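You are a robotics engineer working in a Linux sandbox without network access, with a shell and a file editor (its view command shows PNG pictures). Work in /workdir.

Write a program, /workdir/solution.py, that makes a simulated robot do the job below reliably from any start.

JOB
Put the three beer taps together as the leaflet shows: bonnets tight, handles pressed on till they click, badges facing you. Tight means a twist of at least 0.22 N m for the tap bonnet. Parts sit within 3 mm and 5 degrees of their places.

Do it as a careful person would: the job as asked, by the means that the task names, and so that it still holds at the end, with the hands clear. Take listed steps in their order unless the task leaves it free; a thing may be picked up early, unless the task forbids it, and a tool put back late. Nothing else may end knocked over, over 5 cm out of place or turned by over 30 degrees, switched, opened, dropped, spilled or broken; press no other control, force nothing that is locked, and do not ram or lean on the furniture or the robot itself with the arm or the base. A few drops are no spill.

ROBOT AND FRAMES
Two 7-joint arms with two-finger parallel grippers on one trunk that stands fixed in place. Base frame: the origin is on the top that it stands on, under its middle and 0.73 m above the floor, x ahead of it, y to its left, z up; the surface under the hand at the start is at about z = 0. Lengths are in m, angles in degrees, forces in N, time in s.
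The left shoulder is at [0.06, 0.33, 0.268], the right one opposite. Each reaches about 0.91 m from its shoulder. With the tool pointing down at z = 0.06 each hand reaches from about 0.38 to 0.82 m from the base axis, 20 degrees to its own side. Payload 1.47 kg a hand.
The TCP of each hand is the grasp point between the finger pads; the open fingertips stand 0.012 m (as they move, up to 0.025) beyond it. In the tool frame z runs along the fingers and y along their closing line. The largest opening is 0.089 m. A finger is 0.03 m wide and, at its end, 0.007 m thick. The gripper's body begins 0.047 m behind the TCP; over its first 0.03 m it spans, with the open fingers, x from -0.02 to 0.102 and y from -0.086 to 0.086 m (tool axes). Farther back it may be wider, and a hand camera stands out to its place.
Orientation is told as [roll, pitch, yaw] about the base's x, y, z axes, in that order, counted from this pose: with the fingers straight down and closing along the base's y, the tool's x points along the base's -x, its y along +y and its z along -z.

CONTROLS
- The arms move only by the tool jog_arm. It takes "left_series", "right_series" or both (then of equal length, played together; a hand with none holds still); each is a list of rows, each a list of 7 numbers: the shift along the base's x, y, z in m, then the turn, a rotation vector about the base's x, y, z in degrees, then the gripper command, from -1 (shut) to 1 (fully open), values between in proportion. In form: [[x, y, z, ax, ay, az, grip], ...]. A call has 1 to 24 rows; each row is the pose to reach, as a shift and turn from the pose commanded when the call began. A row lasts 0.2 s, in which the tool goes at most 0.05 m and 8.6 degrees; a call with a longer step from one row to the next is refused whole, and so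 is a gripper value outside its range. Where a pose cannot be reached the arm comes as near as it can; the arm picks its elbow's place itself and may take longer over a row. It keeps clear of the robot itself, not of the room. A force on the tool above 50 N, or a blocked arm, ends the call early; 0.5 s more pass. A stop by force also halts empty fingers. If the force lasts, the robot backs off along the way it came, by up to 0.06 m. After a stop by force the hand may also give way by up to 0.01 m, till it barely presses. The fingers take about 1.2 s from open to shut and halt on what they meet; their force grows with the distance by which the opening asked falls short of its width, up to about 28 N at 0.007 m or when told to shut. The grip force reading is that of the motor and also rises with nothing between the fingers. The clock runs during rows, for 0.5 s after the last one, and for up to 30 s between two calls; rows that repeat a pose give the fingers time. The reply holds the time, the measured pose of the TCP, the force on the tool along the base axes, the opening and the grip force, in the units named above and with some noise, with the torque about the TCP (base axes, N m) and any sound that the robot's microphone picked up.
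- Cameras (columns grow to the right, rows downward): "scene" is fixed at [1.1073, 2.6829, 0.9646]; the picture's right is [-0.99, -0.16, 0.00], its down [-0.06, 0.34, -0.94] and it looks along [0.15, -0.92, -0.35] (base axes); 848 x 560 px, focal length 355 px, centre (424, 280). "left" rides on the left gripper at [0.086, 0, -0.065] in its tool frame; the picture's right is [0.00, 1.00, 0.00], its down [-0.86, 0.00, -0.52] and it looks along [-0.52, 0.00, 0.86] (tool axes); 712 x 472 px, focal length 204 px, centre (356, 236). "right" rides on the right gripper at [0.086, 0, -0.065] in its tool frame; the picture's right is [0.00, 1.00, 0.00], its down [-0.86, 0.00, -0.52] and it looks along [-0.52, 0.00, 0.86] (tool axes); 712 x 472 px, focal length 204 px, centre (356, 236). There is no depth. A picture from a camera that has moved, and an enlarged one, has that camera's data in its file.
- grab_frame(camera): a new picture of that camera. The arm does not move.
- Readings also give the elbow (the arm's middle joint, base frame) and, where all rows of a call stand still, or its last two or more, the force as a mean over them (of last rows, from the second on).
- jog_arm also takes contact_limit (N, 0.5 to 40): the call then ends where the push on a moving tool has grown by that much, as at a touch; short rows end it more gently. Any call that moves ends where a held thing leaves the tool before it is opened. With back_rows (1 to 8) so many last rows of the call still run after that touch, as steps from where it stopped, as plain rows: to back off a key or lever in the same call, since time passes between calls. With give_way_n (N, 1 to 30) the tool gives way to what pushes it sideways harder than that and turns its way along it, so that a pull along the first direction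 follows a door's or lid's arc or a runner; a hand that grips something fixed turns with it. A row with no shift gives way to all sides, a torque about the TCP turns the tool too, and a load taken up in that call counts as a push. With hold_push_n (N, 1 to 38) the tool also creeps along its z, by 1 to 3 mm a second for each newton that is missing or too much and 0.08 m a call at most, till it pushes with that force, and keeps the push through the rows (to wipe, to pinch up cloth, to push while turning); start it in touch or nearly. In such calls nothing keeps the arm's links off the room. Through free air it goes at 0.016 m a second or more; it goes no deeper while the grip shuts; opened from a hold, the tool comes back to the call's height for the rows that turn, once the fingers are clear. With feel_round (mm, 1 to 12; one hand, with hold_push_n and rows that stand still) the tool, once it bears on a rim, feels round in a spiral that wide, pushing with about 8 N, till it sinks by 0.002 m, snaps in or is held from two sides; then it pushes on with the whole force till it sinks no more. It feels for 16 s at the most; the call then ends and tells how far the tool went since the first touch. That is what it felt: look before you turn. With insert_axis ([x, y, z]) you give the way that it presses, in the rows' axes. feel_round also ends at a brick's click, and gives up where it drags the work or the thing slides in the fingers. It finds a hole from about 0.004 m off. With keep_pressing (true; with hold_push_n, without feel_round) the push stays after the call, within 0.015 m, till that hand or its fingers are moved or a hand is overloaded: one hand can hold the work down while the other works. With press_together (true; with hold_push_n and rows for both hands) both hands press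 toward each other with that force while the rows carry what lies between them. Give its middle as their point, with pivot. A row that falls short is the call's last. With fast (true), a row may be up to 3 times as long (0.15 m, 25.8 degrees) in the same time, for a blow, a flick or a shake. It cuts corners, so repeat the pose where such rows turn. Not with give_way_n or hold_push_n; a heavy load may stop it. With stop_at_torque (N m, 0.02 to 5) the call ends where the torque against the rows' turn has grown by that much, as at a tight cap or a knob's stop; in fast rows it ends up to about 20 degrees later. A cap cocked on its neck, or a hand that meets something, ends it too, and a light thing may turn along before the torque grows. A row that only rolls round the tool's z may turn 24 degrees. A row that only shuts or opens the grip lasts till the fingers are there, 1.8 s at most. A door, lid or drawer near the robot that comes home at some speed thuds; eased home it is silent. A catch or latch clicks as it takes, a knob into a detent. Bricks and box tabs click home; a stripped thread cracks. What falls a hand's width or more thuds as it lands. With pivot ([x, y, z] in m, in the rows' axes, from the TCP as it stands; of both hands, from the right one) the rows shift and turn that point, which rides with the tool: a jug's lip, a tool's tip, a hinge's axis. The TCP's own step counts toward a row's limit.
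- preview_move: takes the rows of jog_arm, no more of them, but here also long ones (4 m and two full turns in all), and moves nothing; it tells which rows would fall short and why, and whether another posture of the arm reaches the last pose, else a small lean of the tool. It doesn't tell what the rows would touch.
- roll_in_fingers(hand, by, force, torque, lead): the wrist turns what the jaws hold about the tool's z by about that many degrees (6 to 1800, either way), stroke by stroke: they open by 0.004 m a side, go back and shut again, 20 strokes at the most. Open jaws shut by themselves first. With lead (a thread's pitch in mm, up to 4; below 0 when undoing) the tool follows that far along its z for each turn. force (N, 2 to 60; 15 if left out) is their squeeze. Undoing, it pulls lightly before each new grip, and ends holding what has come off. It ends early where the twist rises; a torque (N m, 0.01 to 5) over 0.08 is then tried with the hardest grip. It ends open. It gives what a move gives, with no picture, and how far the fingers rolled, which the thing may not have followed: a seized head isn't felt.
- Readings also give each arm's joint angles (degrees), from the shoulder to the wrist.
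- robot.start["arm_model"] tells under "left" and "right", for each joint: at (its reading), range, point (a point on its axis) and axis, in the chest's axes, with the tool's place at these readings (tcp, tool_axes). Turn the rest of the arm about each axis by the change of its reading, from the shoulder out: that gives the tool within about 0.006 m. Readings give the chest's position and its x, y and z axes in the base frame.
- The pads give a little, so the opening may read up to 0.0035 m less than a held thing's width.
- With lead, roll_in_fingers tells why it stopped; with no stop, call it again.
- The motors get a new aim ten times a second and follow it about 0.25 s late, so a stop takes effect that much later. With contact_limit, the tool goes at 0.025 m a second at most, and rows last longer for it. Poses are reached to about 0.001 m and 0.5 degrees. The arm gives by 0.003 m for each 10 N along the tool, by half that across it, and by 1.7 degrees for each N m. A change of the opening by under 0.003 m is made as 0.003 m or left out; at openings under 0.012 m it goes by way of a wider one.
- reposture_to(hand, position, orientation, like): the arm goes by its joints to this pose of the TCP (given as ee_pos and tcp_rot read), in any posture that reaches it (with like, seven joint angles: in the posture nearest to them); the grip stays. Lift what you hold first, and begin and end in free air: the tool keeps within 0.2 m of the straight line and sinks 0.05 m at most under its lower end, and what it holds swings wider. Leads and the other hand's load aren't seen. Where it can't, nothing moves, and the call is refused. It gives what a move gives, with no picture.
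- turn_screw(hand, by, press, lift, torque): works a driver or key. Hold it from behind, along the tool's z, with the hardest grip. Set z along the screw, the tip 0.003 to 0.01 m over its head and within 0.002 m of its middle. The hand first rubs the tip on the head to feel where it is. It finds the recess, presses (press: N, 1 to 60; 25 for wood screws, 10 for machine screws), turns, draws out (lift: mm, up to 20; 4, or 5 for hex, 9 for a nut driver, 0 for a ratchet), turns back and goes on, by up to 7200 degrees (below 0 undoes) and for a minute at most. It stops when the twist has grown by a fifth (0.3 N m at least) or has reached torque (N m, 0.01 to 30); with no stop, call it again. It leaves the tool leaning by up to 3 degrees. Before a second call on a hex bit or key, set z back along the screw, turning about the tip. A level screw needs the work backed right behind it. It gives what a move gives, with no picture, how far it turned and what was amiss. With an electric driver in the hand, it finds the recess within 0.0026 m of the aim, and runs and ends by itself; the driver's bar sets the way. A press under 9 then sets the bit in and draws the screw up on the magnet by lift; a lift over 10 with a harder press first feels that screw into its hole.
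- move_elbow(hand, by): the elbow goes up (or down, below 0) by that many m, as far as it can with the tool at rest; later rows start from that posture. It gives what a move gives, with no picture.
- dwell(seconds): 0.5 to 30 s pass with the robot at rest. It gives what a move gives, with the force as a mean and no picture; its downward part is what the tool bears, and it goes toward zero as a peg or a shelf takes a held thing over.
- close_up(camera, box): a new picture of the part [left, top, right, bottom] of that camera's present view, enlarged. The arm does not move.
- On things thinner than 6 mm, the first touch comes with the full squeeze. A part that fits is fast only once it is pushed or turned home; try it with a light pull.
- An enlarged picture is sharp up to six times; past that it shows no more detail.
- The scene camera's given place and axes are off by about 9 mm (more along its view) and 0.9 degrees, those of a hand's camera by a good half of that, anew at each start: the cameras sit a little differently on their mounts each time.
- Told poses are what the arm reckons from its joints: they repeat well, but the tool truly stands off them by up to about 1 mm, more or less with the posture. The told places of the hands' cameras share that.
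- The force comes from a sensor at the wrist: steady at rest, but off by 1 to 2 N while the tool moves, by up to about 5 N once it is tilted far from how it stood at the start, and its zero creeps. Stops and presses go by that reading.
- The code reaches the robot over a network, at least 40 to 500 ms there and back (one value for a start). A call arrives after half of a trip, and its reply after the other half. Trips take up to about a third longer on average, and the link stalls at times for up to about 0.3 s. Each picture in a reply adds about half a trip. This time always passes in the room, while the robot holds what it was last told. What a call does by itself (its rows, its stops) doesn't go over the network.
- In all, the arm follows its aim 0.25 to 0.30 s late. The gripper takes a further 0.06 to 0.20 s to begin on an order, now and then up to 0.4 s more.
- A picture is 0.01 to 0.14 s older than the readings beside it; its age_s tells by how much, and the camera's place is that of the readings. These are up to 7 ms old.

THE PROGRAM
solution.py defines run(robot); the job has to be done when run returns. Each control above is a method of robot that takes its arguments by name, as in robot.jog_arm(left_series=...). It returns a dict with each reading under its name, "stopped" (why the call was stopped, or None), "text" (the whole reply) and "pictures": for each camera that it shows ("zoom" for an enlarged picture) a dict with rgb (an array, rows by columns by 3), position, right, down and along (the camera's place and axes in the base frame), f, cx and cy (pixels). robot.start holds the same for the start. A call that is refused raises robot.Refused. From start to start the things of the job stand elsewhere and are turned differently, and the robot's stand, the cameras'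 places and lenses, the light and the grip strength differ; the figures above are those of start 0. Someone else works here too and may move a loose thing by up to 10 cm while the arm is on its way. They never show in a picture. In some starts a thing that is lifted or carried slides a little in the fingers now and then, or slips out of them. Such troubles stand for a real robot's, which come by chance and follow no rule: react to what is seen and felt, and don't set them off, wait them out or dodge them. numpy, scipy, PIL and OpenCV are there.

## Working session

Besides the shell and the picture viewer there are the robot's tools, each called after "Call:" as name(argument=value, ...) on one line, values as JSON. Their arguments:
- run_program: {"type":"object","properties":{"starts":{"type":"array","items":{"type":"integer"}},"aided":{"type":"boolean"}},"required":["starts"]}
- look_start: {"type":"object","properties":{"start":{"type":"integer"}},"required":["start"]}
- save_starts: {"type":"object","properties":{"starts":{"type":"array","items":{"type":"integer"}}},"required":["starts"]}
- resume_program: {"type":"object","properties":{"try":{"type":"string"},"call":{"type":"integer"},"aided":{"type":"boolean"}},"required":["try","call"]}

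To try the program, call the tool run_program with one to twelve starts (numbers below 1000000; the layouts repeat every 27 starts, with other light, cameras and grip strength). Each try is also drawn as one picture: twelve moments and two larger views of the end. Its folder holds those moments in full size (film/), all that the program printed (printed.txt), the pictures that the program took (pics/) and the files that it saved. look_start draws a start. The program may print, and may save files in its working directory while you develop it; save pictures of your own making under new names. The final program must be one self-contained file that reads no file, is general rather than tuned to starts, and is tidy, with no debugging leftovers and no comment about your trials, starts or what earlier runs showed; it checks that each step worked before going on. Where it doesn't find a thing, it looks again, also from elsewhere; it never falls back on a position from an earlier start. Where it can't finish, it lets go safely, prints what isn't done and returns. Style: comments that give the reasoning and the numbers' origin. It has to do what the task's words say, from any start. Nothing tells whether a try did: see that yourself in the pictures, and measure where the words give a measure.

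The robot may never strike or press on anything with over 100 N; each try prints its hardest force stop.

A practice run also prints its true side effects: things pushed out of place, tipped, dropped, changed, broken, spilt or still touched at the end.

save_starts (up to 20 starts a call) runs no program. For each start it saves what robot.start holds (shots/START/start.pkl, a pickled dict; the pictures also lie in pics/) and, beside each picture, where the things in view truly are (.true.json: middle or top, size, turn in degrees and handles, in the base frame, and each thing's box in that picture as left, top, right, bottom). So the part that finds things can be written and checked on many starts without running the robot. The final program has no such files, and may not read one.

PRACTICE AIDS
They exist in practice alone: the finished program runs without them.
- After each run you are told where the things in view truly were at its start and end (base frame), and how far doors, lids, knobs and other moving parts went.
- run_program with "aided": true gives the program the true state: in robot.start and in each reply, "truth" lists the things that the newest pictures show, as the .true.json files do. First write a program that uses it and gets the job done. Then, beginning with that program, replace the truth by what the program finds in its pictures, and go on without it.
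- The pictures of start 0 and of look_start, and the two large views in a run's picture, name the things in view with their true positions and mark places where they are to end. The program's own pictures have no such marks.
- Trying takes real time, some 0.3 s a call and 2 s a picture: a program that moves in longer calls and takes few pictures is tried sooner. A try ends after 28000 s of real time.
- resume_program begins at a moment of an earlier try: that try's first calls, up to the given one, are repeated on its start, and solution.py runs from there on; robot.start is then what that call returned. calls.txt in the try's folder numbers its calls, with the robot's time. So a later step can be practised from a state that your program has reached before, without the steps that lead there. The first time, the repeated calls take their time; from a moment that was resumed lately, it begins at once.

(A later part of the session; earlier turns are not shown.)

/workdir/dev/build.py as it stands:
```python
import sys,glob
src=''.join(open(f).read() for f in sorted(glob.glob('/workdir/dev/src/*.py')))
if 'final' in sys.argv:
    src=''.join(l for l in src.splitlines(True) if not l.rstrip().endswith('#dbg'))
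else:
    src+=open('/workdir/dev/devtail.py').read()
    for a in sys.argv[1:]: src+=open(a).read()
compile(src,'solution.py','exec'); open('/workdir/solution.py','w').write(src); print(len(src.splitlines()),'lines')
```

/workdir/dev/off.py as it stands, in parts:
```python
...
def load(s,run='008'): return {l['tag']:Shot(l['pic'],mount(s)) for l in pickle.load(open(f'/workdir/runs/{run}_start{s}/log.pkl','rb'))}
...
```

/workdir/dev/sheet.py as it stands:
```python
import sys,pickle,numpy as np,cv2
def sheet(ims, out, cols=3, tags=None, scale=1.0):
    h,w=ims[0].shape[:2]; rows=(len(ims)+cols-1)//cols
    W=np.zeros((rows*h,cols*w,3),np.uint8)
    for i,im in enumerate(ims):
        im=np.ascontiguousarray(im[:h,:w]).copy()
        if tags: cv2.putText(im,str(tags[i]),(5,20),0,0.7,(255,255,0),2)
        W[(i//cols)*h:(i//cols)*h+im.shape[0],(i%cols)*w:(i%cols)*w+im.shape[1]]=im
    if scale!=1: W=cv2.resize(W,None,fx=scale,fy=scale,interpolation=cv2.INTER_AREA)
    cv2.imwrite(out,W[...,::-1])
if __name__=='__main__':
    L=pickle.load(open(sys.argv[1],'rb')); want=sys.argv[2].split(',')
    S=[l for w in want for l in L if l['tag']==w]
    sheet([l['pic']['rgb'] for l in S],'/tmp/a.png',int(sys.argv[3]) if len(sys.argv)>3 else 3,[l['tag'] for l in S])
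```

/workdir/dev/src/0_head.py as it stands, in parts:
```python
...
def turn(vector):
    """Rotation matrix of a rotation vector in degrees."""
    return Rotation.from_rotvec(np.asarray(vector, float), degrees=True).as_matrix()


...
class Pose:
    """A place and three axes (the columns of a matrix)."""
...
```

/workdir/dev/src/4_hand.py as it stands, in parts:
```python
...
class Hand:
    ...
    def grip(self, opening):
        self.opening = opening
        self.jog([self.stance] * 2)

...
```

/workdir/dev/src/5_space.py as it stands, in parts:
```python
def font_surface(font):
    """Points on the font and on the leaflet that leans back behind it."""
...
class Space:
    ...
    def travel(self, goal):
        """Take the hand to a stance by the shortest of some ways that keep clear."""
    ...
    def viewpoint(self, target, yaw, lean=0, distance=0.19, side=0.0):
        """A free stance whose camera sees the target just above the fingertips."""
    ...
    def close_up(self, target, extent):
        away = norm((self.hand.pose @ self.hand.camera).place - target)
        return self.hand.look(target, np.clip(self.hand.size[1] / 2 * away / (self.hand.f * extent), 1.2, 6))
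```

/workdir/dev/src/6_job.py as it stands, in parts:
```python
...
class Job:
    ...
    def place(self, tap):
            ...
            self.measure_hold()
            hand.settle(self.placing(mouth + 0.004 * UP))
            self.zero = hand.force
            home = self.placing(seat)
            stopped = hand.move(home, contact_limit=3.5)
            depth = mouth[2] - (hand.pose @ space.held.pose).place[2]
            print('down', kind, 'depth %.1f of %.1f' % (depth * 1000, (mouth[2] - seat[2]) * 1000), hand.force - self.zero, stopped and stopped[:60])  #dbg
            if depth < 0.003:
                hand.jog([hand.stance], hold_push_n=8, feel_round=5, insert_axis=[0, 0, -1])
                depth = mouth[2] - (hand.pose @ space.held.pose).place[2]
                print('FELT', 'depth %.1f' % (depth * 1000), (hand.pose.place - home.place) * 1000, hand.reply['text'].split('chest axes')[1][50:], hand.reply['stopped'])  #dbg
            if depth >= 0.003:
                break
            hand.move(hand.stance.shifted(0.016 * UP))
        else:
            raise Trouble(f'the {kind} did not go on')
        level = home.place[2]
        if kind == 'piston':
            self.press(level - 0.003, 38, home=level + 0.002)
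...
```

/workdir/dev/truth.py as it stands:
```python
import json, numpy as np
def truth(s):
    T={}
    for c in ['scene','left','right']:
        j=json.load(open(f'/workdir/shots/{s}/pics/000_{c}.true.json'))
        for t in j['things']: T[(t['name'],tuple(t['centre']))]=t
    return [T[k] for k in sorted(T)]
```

```bash
cd /workdir; cat > /tmp/t19.py <<'E'
exec(open('/workdir/dev/off.py').read())
import re
for d in sorted(glob.glob('/workdir/runs/026_*')):
    T=open(d+'/printed.txt').read().split('\n'); out=[]
    for i,l in enumerate(T):
        if l.startswith('====='): cur=l[6:]
        if l.startswith('held'):
            v=[float(x) for x in re.findall(r'-?\d+\.\d*',l)]
            t=[float(x) for x in re.findall(r'-?\d+\.\d*',T[i+1])] if 'truth-m' in T[i+1] else [0,0,0]
            tall='handle' in l or 'badge' in l
            if abs(t[2])>2.6 or max(map(abs,t[:2]))>2 or (not tall and max(map(abs,v[:3]))>2.5) or v[6]<.5: out.append(cur+' | '+l[5:]+T[i+1][23:]+' | '+T[i+2][:40])
    print(d[-7:],*out,sep='\n    ')
for s in (7,11,15):
    L=[e for e in pickle.load(open(f'/workdir/runs/026_start{s}/log.pkl','rb')) if e[0] in('jog_arm','reposture_to')]
    print(s)
    for n,k,r in L[-7:-1]: print('  ',n,r['time'],len(k.get('left_series',[])),np.array(r['left_ee_pos']),r['left_tcp_rot'],r['left_width'],r['left_grip_force'],r['left_force'],(r['stopped'] or '')[:60],'heard' in r['text'])
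E
python3 /tmp/t19.py | cut -c1-230; sed -n 50,70p runs/026_start6/printed.txt | cut -c1-200
```

```text
start10
    handle left 813.3 | handle shift [2.49 0.14 0.22] [ 0.   -0.33  0.  ] 0.74 0.0243 [  0.32   0.3  -11.61] tilt 0 | down handle depth 8.2 of 22.9 [-0.2 -0.4
    handle middle 851.5 | handle shift [-0.34 -0.12  0.67] [-0.    0.79  0.  ] 0.80 0.0243 [-1.3   0.13 -3.44] tilt 1 | down handle depth 17.9 of 23.3 [-0.4 -0.
    badge middle 959.6 | badge shift [ 5.07  0.09 -1.87] [-0.   2.7  0. ] 0.52 0.008 [-0.47 -0.07 -5.33] tilt 0 | down badge depth 12.1 of 17.0 [-0.3  0.2
start11
    piston right 208.4 | piston shift [ 0.91 -0.1   2.87] [0.   0.14 0.  ] 0.95 0.0087 [-1.08 -0.04 -0.94] tilt 0 | down piston depth 2.9 of 30.0 [ 0.3  0.5
start12
start13
start15
_start2
_start3
_start4
_start6
_start7
_start8
_start9
7
   jog_arm 482.1 3 [0.333 0.285 0.037] [0.0, 0.0, 126.0] 0.0505 0.2 [0.7, 0.4, 0.1]  False
   jog_arm 483.2 2 [0.333 0.285 0.035] [0.0, 0.0, 126.0] 0.0505 0.1 [0.3, 0.4, 0.1]  False
   jog_arm 484.7 2 [0.333 0.285 0.035] [-0.1, -0.1, 125.7] 0.0357 27.6 [0.2, 0.3, 0.3]  False
   jog_arm 486.5 6 [0.333 0.286 0.066] [0.0, 0.0, 125.7] 0.0345 27.2 [0.6, 0.6, -0.9]  False
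   jog_arm 489.0 11 [0.281 0.522 0.194] [-0.1, 0.1, 169.2] 0.0 22.6 [0.8, 0.5, -0.2] stopped in row 9 (left hand): the held thing left the tool;  True
   jog_arm 490.2 2 [0.281 0.522 0.194] [-0.1, 0.0, 169.1] 0.0 23.4 [0.6, 0.6, -0.2]  False
11
   jog_arm 797.1 3 [0.346 0.431 0.038] [0.0, 0.0, -175.5] 0.0502 0.2 [-0.3, 0.1, 0.0]  False
   jog_arm 798.5 2 [0.346 0.431 0.035] [0.0, 0.0, -175.5] 0.0502 0.1 [-0.6, 0.2, 0.3]  False
   jog_arm 800.4 2 [0.346 0.431 0.035] [0.0, 0.0, -175.5] 0.035 27.6 [-0.5, 0.4, 0.3]  False
   jog_arm 802.8 7 [0.346 0.431 0.066] [0.0, 0.0, -175.5] 0.035 27.9 [-0.6, -0.1, -1.2]  False
   jog_arm 804.7 10 [0.318 0.525 0.128] [0.0, 0.1, -177.1] 0.0 19.3 [-0.6, -0.4, -0.2] stopped in row 4 (left hand): the held thing left the tool;  False
   jog_arm 806.8 2 [0.318 0.525 0.128] [-0.1, 0.0, -177.1] 0.0 18.9 [-0.3, 0.1, -0.4]  False
15
   jog_arm 405.3 2 [0.304 0.436 0.034] [0.0, 0.0, -126.7] 0.0496 0.0 [0.2, 0.2, 0.1]  False
   jog_arm 406.5 2 [0.303 0.436 0.035] [0.0, 0.0, -126.7] 0.0496 0.0 [0.2, 0.4, 0.1]  False
   jog_arm 407.7 2 [0.303 0.436 0.034] [0.0, 0.0, -126.7] 0.0361 27.8 [0.5, 0.5, 0.2]  False
   jog_arm 409.7 6 [0.303 0.435 0.064] [0.0, 0.0, -126.6] 0.0361 28.3 [0.2, 0.2, -0.5]  False
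   jog_arm 411.4 9 [0.276 0.467 0.141] [-0.1, 0.4, -158.0] 0.0 9.9 [0.2, 0.3, 0.2] stopped in row 5 (left hand): the held thing left the tool;  False
   jog_arm 413.0 2 [0.276 0.467 0.141] [-0.1, 0.3, -158.0] 0.0 22.8 [0.2, 0.2, 0.1]  False
located piston None [207.55 391.15   8.08] moved [ 0.15 -0.13  0.37] 0.90
last look piston [-0.2  -0.18  0.  ] 0.88
grip piston yaw -172 lean 20 [ 0.13 -0.14 -0.45] 0.0087 27.5 [ 0.   0.2 -0.6] elbow [-0.033, 0.263, 0.543] [-29.6, -32.5, 13.8, 171.1, 3.9, 60.4, -14.1]
held piston shift [ 0.16 -0.39  0.66] [ 0.   -0.14  0.  ] 0.95 0.0087
     truth-minus-belief [-0.63 -0.25 -0.51] tilt 0
down piston depth 2.7 of 30.0 [0.4 0.2 1.1] stopped in row 1 (left hand): the force on the tool changed 
FELT depth 8.7 [-0.44 -2.61 21.23] 1, -0.0001, 1.0]] None
   press [-0.1  1.6 -0.1] [-5.5  8.  11.9] False None
   press [-0.1  1.8 -0.2] [-5.2  5.3 18. ] False None
   press [ 0.2  2.1 -2.3] [-4.5  4.4 18.3] False None
   press [-0.2  1.9 -5.1] [-2.9  6.3 18.5] False None
   press [-0.2  2.  -8.5] [-2.4  6.6 18.1] False None
   press [ -0.2   2.  -11. ] [-1.3  6.1 19.1] False None
   press [ -0.2   1.9 -14.1] [-1.2  6.3 18.9] False None
   press [ -0.4   2.2 -17.6] [-1.1  6.1 18.6] False None
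   press [ -0.1   2.3 -19.8] [-1.6  6.  18.8] False None
   press [ -0.2   2.1 -21.1] [-2.8  3.6 23.9] False None
   press [ -0.1   2.1 -21.2] [-3.5  3.4 29.1] False None
seated at [-0.54 -0.51  0.03]
TROUBLE piston right the arm did not get to its goal (None) 0]] 0.0297
     truth tap piston [0.26, 0.55, 0.114] tilt 0 yaw 135.0
```

```bash
cd /workdir; python3 - <<'E'
import cv2,glob,numpy as np
ims=[]
for s in (7,11,15):
    f=sorted(glob.glob(f'/workdir/runs/026_start{s}/pics/*_left.png'))
    ims.append(np.vstack([cv2.resize(cv2.imread(x),(534,354)) for x in f[-2:]]))
cv2.imwrite('/tmp/a.png',np.hstack(ims))
E
```

```text
(no output)
```

View /tmp/a.png

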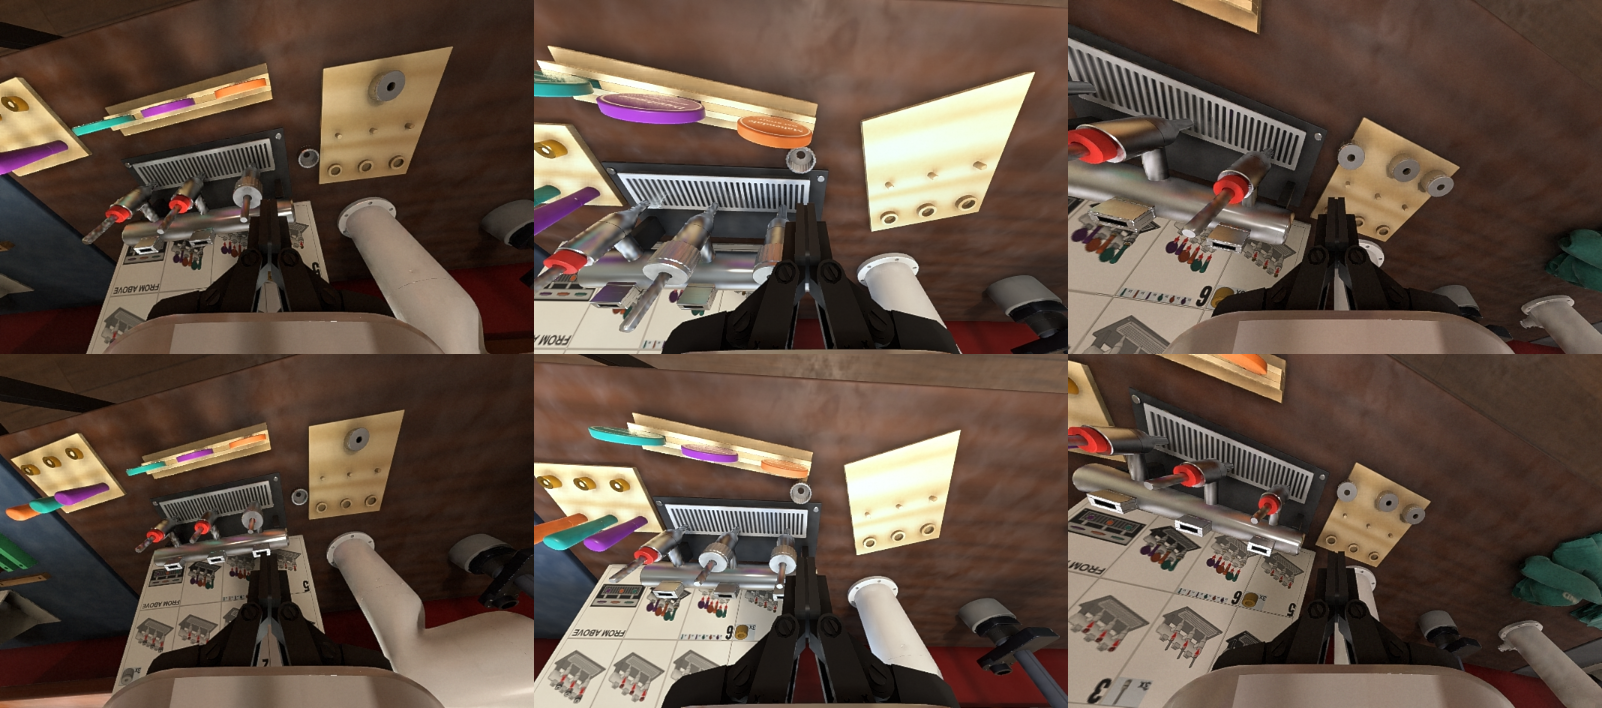

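```bash
cd /workdir; cat > /tmp/t20.py <<'E'
exec(open('/workdir/dev/off.py').read())
L=[e for e in pickle.load(open(f'/workdir/runs/026_start6/log.pkl','rb')) if e[0]!='dev']
i=[i for i,e in enumerate(L) if 'feel_round' in e[1]][0]
for n,k,r in L[i-2:i+17]:
    if n=='jog_arm': print(r['time'],len(k['left_series']),np.array(k['left_series'][-1][:6])*[1e3,1e3,1e3,1,1,1],np.array(r['left_ee_pos'])*1000,r['left_tcp_rot'],r['left_force'],r['text'].split('chest axes')[1][62:260].replace('\n','|'))
for s in (7,11,15): print(s,len(open(f'/workdir/runs/026_start{s}/calls.txt').readlines()),[l.strip() for l in open(f'/workdir/runs/026_start{s}/printed.txt') if l.startswith('mount')][-1])
E
python3 /tmp/t20.py | cut -c1-300
cat > /tmp/x1.py <<'E'

def _run(robot):
    robot.start['pictures']={'left':robot.grab_frame(camera='left')['pictures']['left']}
    job=Job(robot); h=job.hand; sp=job.space
    h.mount=MOUNT; sp.fixed=font_surface(Pose([.26,.64,0])); h.grip(0.08)
    t=np.array([0.249,0.455,0.011]); out=[]
    for yaw,lean,side in ((-140,0,0),(-200,10,0.05),(-80,0,-0.05),(-150,35,0)):
        sp.travel(sp.viewpoint(t,yaw,lean,0.2,side)); sp.close_up(t,0.04)
    # the tray, the boards and the rack, for their sizes
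    for t,yaw in (([.3,.55,.01],-180),([.3,.55,.01],-110),([.3,.73,.01],-180),([.33,.3,.0],-180),([.33,.15,.0],-190)):
        t=np.array(t); sp.travel(sp.viewpoint(t,yaw,0,0.26,0)); sp.close_up(t,0.14)
E
python3 - <<'E'
import re
l=[l for l in open('/workdir/runs/026_start7/printed.txt') if l.startswith('mount')][-1]
v=[float(x) for x in re.findall(r'-?\d+\.\d*',l)]
open('/tmp/m7.py','w').write(f'\nMOUNT=Pose(np.array({v[:3]})/1000,turn({v[3:]}))\n')
E
python3 dev/build.py /tmp/m7.py /tmp/x1.py
```

```text
175.2 2 [ 0.12   0.106 -0.166 -0.     0.129 -0.15 ] [261.6 730.6 177.7] [-0.1, -20.2, 179.8] [-0.2, 0.2, -1.2] 
176.5 2 [ -0.08   -0.344 -33.966  -0.047  -0.121   0.117] [261.7 730.3 171.1] [-0.1, -20.2, 179.8] [0.2, 0.4, -0.1] in row 1 (left hand): the force on the tool changed by as much as was asked; the commanded pose now lies on the row's line, as far along as the tool got
193.7 1 [ 0.     0.     0.    -0.095 -0.242  0.   ] [261.  727.3 165. ] [-1.5, -20.2, -178.9] [-6.1, 12.9, 5.5] 1.0]]
194.6 1 [-1.18   2.54  -3.    -1.405 -0.263 -0.   ] [260.9 728.9 164.9] [0.1, -19.8, -179.3] [-5.7, 8.2, 10.7] 1.0]]
195.4 1 [-1.04  0.64 -3.    0.    0.    0.  ] [260.9 729.1 164.8] [0.1, -19.7, -179.5] [-5.4, 5.5, 16.8] 1.0]]
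196.3 1 [-0.98 -0.02 -3.    0.    0.    0.  ] [261.2 729.4 162.7] [0.2, -19.5, -179.6] [-4.7, 4.6, 17.1] 1.0]]
197.2 1 [-1.02 -0.38 -3.    0.    0.    0.  ] [260.8 729.2 159.9] [0.0, -19.3, -179.6] [-3.1, 6.5, 17.3] 1.0]]
198.0 1 [-0.46  0.12 -3.    0.    0.    0.  ] [260.8 729.3 156.5] [0.1, -19.2, -179.6] [-2.6, 6.8, 16.9] 1.0]]
198.9 1 [-0.36  0.12 -3.    0.    0.    0.  ] [260.8 729.3 154. ] [0.1, -19.2, -179.7] [-1.5, 6.3, 17.9] 1.0]]
199.7 1 [-0.14  0.02 -3.    0.    0.    0.  ] [260.8 729.2 150.9] [0.1, -19.1, -179.7] [-1.4, 6.5, 17.7] 1.0]]
200.6 1 [-0.12  0.12 -3.    0.    0.    0.  ] [260.6 729.5 147.4] [0.2, -19.2, -179.7] [-1.3, 6.3, 17.4] 1.0]]
201.4 1 [ 0.02 -0.1  -3.    0.    0.    0.  ] [260.9 729.6 145.2] [0.2, -19.2, -179.7] [-1.8, 6.2, 17.6] 1.0]]
202.3 1 [-0.26 -0.18 -3.    0.    0.    0.  ] [260.8 729.4 143.9] [0.2, -19.2, -179.7] [-3.0, 3.8, 22.7] 1.0]]
203.1 1 [-0.44 -0.54 -3.    0.    0.    0.  ] [260.9 729.4 143.8] [0.1, -19.2, -179.7] [-3.7, 3.6, 27.9] 1.0]]
204.2 2 [ 5.88 -0.24 11.8   0.    0.    0.  ] [261.3 729.3 143.8] [0.1, -19.6, -179.5] [-4.9, 13.0, 4.7] 1.0]]
206.2 2 [0. 0. 0. 0. 0. 0.] [261.2 729.4 143.8] [0.0, -19.6, -179.6] [0.0, 0.4, -0.7] 
207.9 5 [ 0.     0.    52.871  0.     0.     0.   ] [265.  721.9 192.2] [1.6, -19.4, 179.9] [0.1, 0.3, -0.7] 
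209.1 2 [-4.1    7.5    4.471  1.504  0.564  0.146] [260.5 730.3 195.7] [0.4, -20.2, -179.7] [0.3, 0.5, -0.7] 
7 384 mount 2809 [-1.75 -1.05 -3.09] [0.16 0.26 0.27]
11 454 mount 3863 [-2.82 -1.56  6.83] [ 0.21 -0.06  0.42]
15 301 mount 2943 [-1.15  0.03 -1.28] [-0.12  0.01  0.01]
1223 lines
```

Call:
resume_program(try="026_start7", call=384, aided=true)

```text
start 7: the program ran to its end; ended at 527 s after 26 calls; force stops 0; side effects: none; picture: runs/027_start7/film.png
truly, at the start (base frame, m): tap piston middle [0.206, 0.297, 0.047], turned 87.0 degrees; red seal middle [0.271, 0.294, 0.013], turned 87.0 degrees; brass collar middle [0.415, 0.868, 0.014], turned 94.0 degrees; teal badge middle [0.365, 0.716, 0.048], turned 92.0 degrees; tap piston middle [0.209, 0.352, 0.047], turned 87.0 degrees; red seal middle [0.274, 0.349, 0.013], turned 87.0 degrees; brass collar middle [0.411, 0.922, 0.014], turned 94.0 degrees; orange badge middle [0.371, 0.536, 0.048], turned 92.0 degrees; tap piston middle [0.212, 0.407, 0.047], turned 87.0 degrees; red seal middle [0.277, 0.404, 0.013], turned 87.0 degrees; purple badge middle [0.368, 0.626, 0.048], turned 92.0 degrees; tap bonnet middle [0.333, 0.286, 0.019], turned 87.0 degrees; teal tap handle middle [0.345, 0.918, 0.049], turned 94.0 degrees; tap bonnet middle [0.336, 0.346, 0.019], turned 87.0 degrees; orange tap handle middle [0.341, 0.972, 0.049], turned 94.0 degrees; tap bonnet middle [0.339, 0.406, 0.019], turned 87.0 degrees
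truly, at the end (base frame, m): tap piston middle [0.26, 0.73, 0.114], turned 115.0 degrees; red seal middle [0.261, 0.73, 0.11], turned 111.0 degrees; brass collar middle [0.415, 0.868, 0.014], turned 94.0 degrees; teal badge middle [0.365, 0.716, 0.048], turned 92.0 degrees; tap piston middle [0.26, 0.64, 0.114], turned 94.0 degrees; red seal middle [0.261, 0.64, 0.11], turned 98.0 degrees; brass collar middle [0.411, 0.922, 0.014], turned 94.0 degrees; orange badge middle [0.371, 0.536, 0.048], turned 92.0 degrees; tap piston middle [0.26, 0.551, 0.114], turned 75.0 degrees; brass collar middle [0.406, 0.977, 0.014], turned 94.0 degrees; purple badge middle [0.368, 0.626, 0.048], turned 92.0 degrees; tap bonnet middle [0.249, 0.455, 0.011], turned 176.0 degrees; teal tap handle middle [0.345, 0.918, 0.049], turned 94.0 degrees; tap bonnet middle [0.336, 0.346, 0.019], turned 87.0 degrees; orange tap handle middle [0.341, 0.972, 0.049], turned 94.0 degrees; tap bonnet middle [0.26, 0.55, 0.108], turned 45.0 degrees
real time 36
```

```bash
cd /workdir; ls; ls dev dev/src; wc -l dev/src/*.py; cat dev/build.py; cat dev/off.py; cat dev/devtail.py
```

```text
dev
pics
runs
shots
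solution.py
start0
dev:
ba.py
base.py
build.py
devtail.py
exp.py
off.py
sheet.py
src
truth.py
vis.py

dev/src:
0_head.py
1_shapes.py
2_vision.py
3_find.py
4_hand.py
5_space.py
6_job.py
   55 dev/src/0_head.py
  148 dev/src/1_shapes.py
  166 dev/src/2_vision.py
  154 dev/src/3_find.py
  178 dev/src/4_hand.py
   99 dev/src/5_space.py
  367 dev/src/6_job.py
 1167 total
import sys,glob
src=''.join(open(f).read() for f in sorted(glob.glob('/workdir/dev/src/*.py')))
if 'final' in sys.argv:
    src=''.join(l for l in src.splitlines(True) if not l.rstrip().endswith('#dbg'))
else:
    src+=open('/workdir/dev/devtail.py').read()
    for a in sys.argv[1:]: src+=open(a).read()
compile(src,'solution.py','exec'); open('/workdir/solution.py','w').write(src); print(len(src.splitlines()),'lines')
import sys,pickle,glob,json,time,numpy as np,cv2
np.set_printoptions(precision=4,suppress=True,linewidth=170)
for f in sorted(glob.glob('/workdir/dev/src/*.py')): exec(compile(open(f).read(),f,'exec'))
sys.path.insert(0,'/workdir/dev')
from vis import CAL
from sheet import sheet
from truth import truth
def mount(s): c=np.array(CAL[s]); return Pose(c[:3]/1000,turn(c[3:]))
def load(s,run='008'): return {l['tag']:Shot(l['pic'],mount(s)) for l in pickle.load(open(f'/workdir/runs/{run}_start{s}/log.pkl','rb'))}
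def overlay(shot,shape,pose,k=1,im=None,col=(0,255,0)):
    im=cv2.resize(shot.rgb,None,fx=k,fy=k,interpolation=cv2.INTER_CUBIC) if im is None else im
    for u in shot.pixels(pose.outer(shape.edges(pose.inner(shot.camera.place))[0])):
        cv2.circle(im,tuple(int(a) for a in np.round(((u+.5)*k-.5)*16)),10,col,-1,cv2.LINE_AA,4)
    return im
def crop(shot,shape,pose,n=300,half=None):
    P=shot.pixels(pose.outer(shape.edges(pose.inner(shot.camera.place))[0])); c=(P.max(0)+P.min(0))/2; h=half or (P.max(0)-P.min(0)).max()*0.65
    k=n/2/h; M=np.array([[k,0,n/2-k*c[0]],[0,k,n/2-k*c[1]]]); im=cv2.warpAffine(shot.rgb,M,(n,n),flags=cv2.INTER_CUBIC)
    for u in (P-c)*k+n/2: cv2.circle(im,tuple(int(a) for a in np.round(u*16)),10,(0,255,0),-1,cv2.LINE_AA,4)
    return im
def pics(run):
    out=[]
    for f in sorted(glob.glob(f'/workdir/runs/{run}/pics/*.png')):
        if f.split('/')[-1].startswith('000') or 'scene' in f: continue
        j=json.load(open(f[:-3]+'json')); j['rgb']=cv2.imread(f)[...,::-1]; j['file']=f; out.append(j)
    return out

# ---------------- development harness (not part of the final program) ----------------
import pickle, time as _time, traceback
np.set_printoptions(precision=2, suppress=True, linewidth=250)
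_LOG = []
def _things():
    for e in _LOG[::-1]:
        tr = e[2].get('truth')
        if tr: return tr['things'] if isinstance(tr, dict) else tr
    return []
def DEV(job, what, held, shot=None):
    if what == 'trouble':
        job.hand.look()
        for t in _things():
            if held in t['name']: print('     truth', t['name'], t['centre'], 'tilt', t['tilt'], 'yaw', t.get('yaw'))
        return
    c = (job.hand.pose @ held.pose).outer(SHAPES[held.kind].height / 2 * UP)
    near = [t for t in _things() if held.kind in t['name'] and norm(t['centre'] - c) < 0.03]
    if what == 'held':
        for t in near: print('     truth-minus-belief', (t['centre'] - c) * 1000, 'tilt', t['tilt'])
    else:
        _LOG.append(('dev', dict(what=what, kind=held.kind, held=(held.pose.place.copy(), held.pose.axes), tool=(job.hand.pose.place, job.hand.pose.axes), width=job.hand.width,
                                 mount=(job.hand.mount.place, job.hand.mount.axes), eye=shot.told.place, truth=near), {}))
class _Spy:
    def __init__(s, r): s._r = r; s.start = r.start; s.Refused = r.Refused
    def __getattr__(s, name):
        def call(**kw):
            t = _time.time(); rep = getattr(s._r, name)(**kw); rep['real'] = _time.time() - t; rep['pics'] = list(rep.get('pictures', {}))
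            _LOG.append((name, kw, {k: v for k, v in rep.items() if k != 'pictures'}))
            if name == 'jog_arm':
                if 'heard' in rep['text']: print('   HEARD', [l for l in rep['text'].split('\n') if 'heard' in l])
                if rep['left_elbow'][0] < -0.125 or abs(rep['left_joint angles'][2]) > 62 or rep['left_joint angles'][0] > 20: print('   ELBOW', rep['left_elbow'], rep['left_ee_pos'], rep['left_joint angles'])
                if rep['left_elbow'][0] < -0.16: raise RuntimeError('elbow')
            return rep
        return call
_run = run
def run(robot):
    t = _time.time()
    try: _run(_Spy(robot))
    except Exception: traceback.print_exc(file=__import__('sys').stdout)
    finally:
        pickle.dump(_LOG, open('log.pkl', 'wb'))
        print('real time %.0f' % (_time.time() - t)); print(' ' * 1500)
```

```bash
cd /workdir/dev/src; cat 0_head.py 1_shapes.py 2_vision.py
```

```text
import collections
import functools
import itertools

import cv2
import numpy as np
from scipy.optimize import least_squares
from scipy.spatial.transform import Rotation

UP = np.array([0.0, 0.0, 1.0])


def turn(vector):
    """Rotation matrix of a rotation vector in degrees."""
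    return Rotation.from_rotvec(np.asarray(vector, float), degrees=True).as_matrix()


def turn_between(start, end):
    """Rotation vector in degrees that takes the axes start to the axes end."""
    return Rotation.from_matrix(end @ start.T).as_rotvec(degrees=True)


def unit(v):
    return v / np.maximum(np.linalg.norm(v, axis=-1, keepdims=True), 1e-12)


def norm(v):
    return float(np.linalg.norm(v))


class Pose:
    """A place and three axes (the columns of a matrix)."""

    def __init__(self, place, axes=np.eye(3)):
        self.place = np.array(place, float)
        self.axes = np.array(axes, float)

    def outer(self, points):
        return np.asarray(points, float) @ self.axes.T + self.place

    def inner(self, points):
        return (np.asarray(points, float) - self.place) @ self.axes

    def __matmul__(self, other):
        return Pose(self.outer(other.place), self.axes @ other.axes)

    def inverse(self):
        return Pose(self.inner(np.zeros(3)), self.axes.T)

    def shifted(self, shift):
        return Pose(self.place + shift, self.axes)

    def tilt(self):
        return float(np.degrees(np.arccos(np.clip(self.axes[2, 2], -1, 1))))


def circle(radius, height, count):
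    """Points and tangents of a circle about z."""
    angle = np.linspace(0, 2 * np.pi, count, endpoint=False)
    cos, sin = np.cos(angle), np.sin(angle)
    return np.c_[radius * cos, radius * sin, np.full(count, height)], np.c_[-sin, cos, 0 * sin]


def line(start, end, count):
    """Points and tangents of a straight edge, without its corners."""
    start, end = np.array(start, float), np.array(end, float)
    share = np.linspace(0.12, 0.88, count)[:, None]
    return start + share * (end - start), np.tile(unit(end - start), (count, 1))


def joined(curves):
    return np.vstack([c[0] for c in curves]), np.vstack([c[1] for c in curves])


class Turned:
    """A turned part: its outline as (radius, height) and the circles that show as edges."""

    def __init__(self, outline, circles, brims=(), sides=()):
        self.radii, self.heights = np.array(outline, float).T
        self.height, self.radius = self.heights[-1], self.radii.max()
        self.circles = [circle(r, z, int(24 + 2400 * r)) for r, z in circles]
        self.brims = [circle(r, z, int(24 + 2400 * r)) for r, z in brims]
        self.sides = sides

    def contains(self, points):
        radius = np.interp(points[..., 2], self.heights, self.radii, left=0, right=0)
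        return np.hypot(points[..., 0], points[..., 1]) < radius - 1e-5

    def surface(self):
        """Points some millimetres apart on the skin, for keeping clear of the part."""
        heights = np.linspace(0, self.height, int(2 + self.height / 0.012))
        return np.vstack([circle(np.interp(z, self.heights, self.radii), z, 10)[0] for z in heights])

    def box(self):
        return [-self.radius, -self.radius, 0], [self.radius, self.radius, self.height]

    def curves(self, eye):
        curves = list(self.circles)
        for points, tangents in self.brims:
            far = ((eye - points)[:, :2] * points[:, :2]).sum(axis=1) < 0
            curves.append((points[far], tangents[far]))
        away, bearing = np.hypot(eye[0], eye[1]), np.arctan2(eye[1], eye[0])
        for low, high in self.sides:
            # A cone's outline lies where its tangent plane passes through the eye.
            r0, r1 = np.interp([low, high], self.heights, self.radii)
            reach = r0 + (r1 - r0) / (high - low) * (eye[2] - low)
            if abs(reach) < away:
                for angle in bearing + np.array([-1, 1]) * np.arccos(reach / away):
                    out = np.array([np.cos(angle), np.sin(angle), 0])
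                    curves.append(line(r0 * out + low * UP, r1 * out + high * UP,
                                       int(4 + 500 * (high - low))))
        return joined(curves)

    def edges(self, eye):
        """Points and tangents of the edges seen from eye, all in the part's own frame."""
        points, tangents = self.curves(eye)
        steps = np.geomspace(0.0003, 0.1, 40)[:, None]
        sight = points[:, None] + steps * unit(eye - points)[:, None]
        seen = ~self.contains(sight).any(axis=1)
        return points[seen], tangents[seen]


class Badge(Turned):
    """A disc on a flat tab; x is the way that the print faces."""

    def __init__(self):
        self.height, self.radius, self.middle = 0.079, 0.03, 0.049
        rims = [circle(0.0297, x, 64) for x in (-0.0037, 0.0037)]
        self.circles = [(p[:, [2, 0, 1]] + self.middle * UP, t[:, [2, 0, 1]]) for p, t in rims]

    def contains(self, points):
        off_middle = np.hypot(points[..., 1], points[..., 2] - self.middle)
        return (off_middle < 0.0296) & (abs(points[..., 0]) < 0.0036)

    def surface(self):
        return np.vstack([points[::3] for points, _ in self.circles] + [[[0, 0, self.middle]]])

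    def box(self):
        return [-0.004, -self.radius, 0], [0.004, self.radius, self.height]

    def curves(self, eye):
        curves = list(self.circles)
        away = np.hypot(eye[1], eye[2] - self.middle)
        bearing = np.arctan2(eye[2] - self.middle, eye[1])
        for angle in bearing + np.array([-1, 1]) * np.arccos(min(1, self.radius / away)):
            y, z = self.radius * np.cos(angle), self.middle + self.radius * np.sin(angle)
            curves.append(line([-0.003, y, z], [0.003, y, z], 10))
        return joined(curves)


class Socket:
    """The top of a badge's socket: its slot and its outer edge, in the plane z = 0."""

    def __init__(self):
        curves = []
        for x, y in ((0.0037, 0.0107), (0.0075, 0.0157)):
            corners = [(-x, -y, 0), (x, -y, 0), (x, y, 0), (-x, y, 0), (-x, -y, 0)]
            curves += [line(a, b, 12) for a, b in zip(corners, corners[1:])]
        self.curves = joined(curves)

    def edges(self, _eye):
        return self.curves


SHAPES = {
    'piston': Turned([(0.008, 0), (0.008, 0.0294), (0.0045, 0.03), (0.0045, 0.075),
                      (0.0033, 0.077)],
                     circles=[(0.008, 0.0083), (0.008, 0.0199), (0.008, 0.0223), (0.0033, 0.077)],
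                     brims=[(0.0081, 0.0294)], sides=[(0.01, 0.0294), (0.034, 0.075)]),
    'seal': Turned([(0.0109, 0), (0.0109, 0.0085), (0.0104, 0.009)],
                   circles=[(0.011, 0.0004), (0.005, 0.009)], brims=[(0.0109, 0.0085)],
                   sides=[(0, 0.0085)]),
    'bonnet': Turned([(0.0174, 0), (0.0174, 0.0204), (0.0168, 0.021)],
                     circles=[(0.0174, 0.0204), (0.0053, 0.021)]),
    'collar': Turned([(0.01, 0), (0.01, 0.0113), (0.0093, 0.012)],
                     circles=[(0.01, 0.0005), (0.005, 0.012)], brims=[(0.01, 0.0113)],
                     sides=[(0, 0.0113)]),
    'handle': Turned([(0.0087, 0), (0.0089, 0.021), (0.0101, 0.04), (0.0118, 0.06),
                      (0.0125, 0.075), (0.0123, 0.079), (0.009, 0.082)],
                     circles=[(0.0087, 0)], brims=[(0.0123, 0.079)],
                     sides=[(0, 0.021), (0.021, 0.04), (0.04, 0.06), (0.06, 0.075)]),
    'badge': Badge(),
    'stem': Turned([(0.0045, -0.022), (0.0045, -0.002), (0.0033, 0)], circles=[(0.0033, 0)],
                   sides=[(-0.012, -0.002)]),
    'rim': Turned([(0.0134, -0.001), (0.0134, 0)], circles=[(0.0134, 0), (0.0084, 0)]),
    'socket': Socket(),
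}


BOARD = 0.008
RIM = 0.106
PITCH = 0.09
SOCKET_BACK, SOCKET_TOP = 0.07, 0.117
COLOURS = ('teal', 'orange', 'purple')


class Part:
    def __init__(self, kind, colour, pose):
        self.kind, self.colour, self.pose = kind, colour, pose

    def surface(self):
        return self.pose.outer(SHAPES[self.kind].surface())


class Shot:
    """One picture of the hand camera, with the camera's pose corrected for its mount."""

    def __init__(self, picture, mount, fingers=()):
        self.rgb = np.ascontiguousarray(picture['rgb'])
        # The square root evens out the contrast of edges in light and in shade.
        self.soft = cv2.GaussianBlur(16 * np.sqrt(self.rgb.astype(np.float32) + 4), (0, 0), 0.7)
        self.f = picture['f']
        self.centre = np.array([picture['cx'], picture['cy']]) - 0.5
        self.size = np.array(self.rgb.shape[1::-1])
        axes = np.array([picture['right'], picture['down'], picture['along']], float).T
        self.told = Pose(picture['position'], Rotation.from_matrix(axes).as_matrix())
        self.fingers = fingers
        self.correct(mount)

    def correct(self, mount):
        self.camera = self.told @ mount
        self.hidden = np.zeros(self.rgb.shape[:2], np.uint8)
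        for corners in self.fingers:
            outline = np.clip(self.pixels(corners), -2e4, 2e4).astype(np.int32)
            cv2.fillConvexPoly(self.hidden, cv2.convexHull(outline), 1)

    def pixels(self, points):
        inner = self.camera.inner(points)
        return self.centre + self.f * inner[..., :2] / np.maximum(inner[..., 2:], 1e-3)

    def rays(self, pixels):
        flat = (np.asarray(pixels, float) - self.centre) / self.f
        return unit(np.concatenate([flat, np.ones_like(flat[..., :1])], -1)) @ self.camera.axes.T

    def shows(self, pixels, margin=3):
        inside = ((pixels > margin) & (pixels < self.size - 1 - margin)).all(axis=-1)
        return inside & (self.sample(self.hidden, pixels) == 0)

    @staticmethod
    def sample(image, pixels):
        pixels = np.atleast_2d(pixels).astype(np.float32)
        if pixels.ndim == 2:
            return Shot.sample(image, pixels[None])[0]
        return cv2.remap(image, pixels[..., 0], pixels[..., 1], cv2.INTER_LINEAR,
                         borderMode=cv2.BORDER_REPLICATE)


def find_mount(shots):
    """The camera's true pose in its told frame, and the number of matches that agree."""
    sift = cv2.SIFT_create(3000, contrastThreshold=0.015, enable_precise_upscale=True)
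    marks = []
    for shot in shots:
        keys, looks = sift.detectAndCompute(cv2.cvtColor(shot.rgb, cv2.COLOR_RGB2GRAY), None)
        flat = (np.array([key.pt for key in keys]) - shot.centre) / shot.f
        marks.append((unit(np.c_[flat, np.ones(len(flat))]), looks))
    pairs = []
    for i, j in itertools.combinations(range(len(shots)), 2):
        if norm(shots[i].told.place - shots[j].told.place) > 0.03:
            for best, second in cv2.BFMatcher().knnMatch(marks[i][1], marks[j][1], k=2):
                if best.distance < 0.72 * second.distance:
                    pairs.append([i, j, *marks[i][0][best.queryIdx], *marks[j][0][best.trainIdx]])
    pairs = np.array(pairs)
    # The fingers ride with the camera, so their marks stay put in the picture and tell nothing.
    pairs = pairs[np.linalg.norm(pairs[:, 2:5] - pairs[:, 5:8], axis=1) > 0.02]
    first, second = pairs[:, :2].astype(int).T
    told_axes = np.array([shot.told.axes for shot in shots])
    told_eyes = np.array([shot.told.place for shot in shots])
    focal = np.array([shot.f for shot in shots])
    to_pixels = 1.4 / np.hypot(1 / focal[first], 1 / focal[second])

    def misses(x):
        axes, eyes = told_axes @ turn(x[3:]), told_eyes + told_axes @ x[:3] / 1000
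        a = np.einsum('nij,nj->ni', axes[first], pairs[:, 2:5])
        b = np.einsum('nij,nj->ni', axes[second], pairs[:, 5:8])
        base = unit(eyes[second] - eyes[first])
        spread = (np.cross(base, a) ** 2 + np.cross(base, b) ** 2).sum(axis=1)
        return to_pixels * (np.cross(a, b) * base).sum(axis=1) / np.sqrt(spread)

    def fitted(x):
        for scale in (2, 1, 0.5):
            x = least_squares(misses, x, loss='cauchy', f_scale=scale, max_nfev=30).x
        return x

    # False matches make local minima, so the fit starts from 6 mm to either side as well.
    x = min(map(fitted, np.vstack([np.zeros(6), 6 * np.eye(3, 6), -6 * np.eye(3, 6)])),
            key=lambda x: np.log1p(np.minimum(misses(x) ** 2, 9)).sum())
    return Pose(x[:3] / 1000, turn(x[3:])), int((abs(misses(x)) < 1).sum())


def level_grid(middle, half, height, step):
    """Points of a level grid, rows along x and columns along y."""
    xs, ys = (m + np.arange(-h, h + step / 2, step) for m, h in zip(middle, half))
    return np.stack(np.broadcast_arrays(xs[:, None], ys[None], height), -1)


def ring_scores(shots, grid, radii):
    """For each point of a level grid, how well circles of these radii about it show."""
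    step = grid[1, 0, 0] - grid[0, 0, 0]
    reach = int(max(radii) / step) + 2
    x, y = np.mgrid[-reach:reach + 1, -reach:reach + 1]
    weight = sum(np.exp(-((np.hypot(x, y) - r / step) / 0.9) ** 2) / np.sqrt(r) for r in radii)
    weight, angle = weight / weight.sum(), 2 * np.arctan2(y, x)
    total, count = 0.0, 0.0
    for shot in shots:
        pixels = shot.pixels(grid)
        flat = cv2.GaussianBlur(shot.sample(shot.soft, pixels), (0, 0), 0.6)
        gx, gy = cv2.Sobel(flat, -1, 0, 1) / 8, cv2.Sobel(flat, -1, 1, 0) / 8
        xx, yy, xy = (gx * gx).sum(-1), (gy * gy).sum(-1), (gx * gy).sum(-1)
        strength = xx + yy + 6.0 ** 2
        score = (cv2.filter2D((xx - yy) / strength, -1, weight * np.cos(angle))
                 + cv2.filter2D(2 * xy / strength, -1, weight * np.sin(angle)))
        sharp = shot.f / np.linalg.norm(grid - shot.camera.place, axis=-1)
        vote = shot.shows(pixels, 10) * np.minimum(1, sharp / 1200) ** 2
        total, count = total + vote * score, count + vote
    return total / (count + 0.2)


def peaks(grid, scores, apart, most):
    """The best points of a grid with their scores, no two nearer than apart."""
    scores, found = scores.copy(), []
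    for _ in range(most):
        at = np.unravel_index(scores.argmax(), scores.shape)
        found.append((grid[at], float(scores[at])))
        scores[np.linalg.norm(grid - grid[at], axis=-1) < apart] = -np.inf
    return found


def fit_edges(shots, shape, posed, spread, reaches=(0.002, 0.0012, 0.0007, 0.0005)):
    """Fit a shape to the edges in the pictures."""
    spread = np.array(spread, float)
    x, support = np.zeros(len(spread)), 0.0
    for reach in reaches:
        pose, found, total = posed(x * spread), [], 0
        for shot in shots:
            points, tangents = shape.edges(pose.inner(shot.camera.place))
            pixels = shot.pixels(pose.outer(points))
            along = unit(shot.pixels(pose.outer(points + 1e-4 * tangents)) - pixels)
            normals = along[:, ::-1] * [-1, 1]
            span = max(1.5, reach * shot.f / norm(pose.place - shot.camera.place))
            offsets = np.arange(-np.ceil(span) - 1, np.ceil(span) + 1.1, 0.5)
            across = pixels[:, None] + offsets[:, None] * normals[:, None]
            profile = sum(shot.sample(shot.soft, across + k * along[:, None])
                          for k in (-1, 0, 1)) / 3
            slope = np.linalg.norm(profile[:, 2:] - profile[:, :-2], axis=2)
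            left, mid, right = slope[:, :-2], slope[:, 1:-1], slope[:, 2:]
            offsets = offsets[2:-2]
            merit = np.sqrt(mid) * np.exp(-0.5 * (offsets / span) ** 2) * (mid >= left) * (mid > right)
            best = np.arange(len(merit)), merit.argmax(axis=1)
            bend = np.minimum(left[best] - 2 * mid[best] + right[best], -1e-6)
            offset = offsets[best[1]] + 0.25 * (left[best] - right[best]) / bend
            shown = shot.shows(pixels, 6)
            good = shown & (merit[best] > 2)
            total += shown.sum()
            edge = pixels + offset[:, None] * normals
            found.append((shot, points[good], edge[good], normals[good], span / 4))

        def misses(x):
            pose = posed(x * spread)
            return np.concatenate([((shot.pixels(pose.outer(points)) - edge) * normals).sum(1) / scale
                                   for shot, points, edge, normals, scale in found])

        def softened(x):
            miss = misses(x)
            return np.r_[np.sign(miss) * np.sqrt(np.log1p(miss ** 2)), x]

        x = least_squares(softened, x, max_nfev=12).x
        support = (abs(misses(x)) < 1.5).sum() / max(total, 1)
    return posed(x * spread), float(support)
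```

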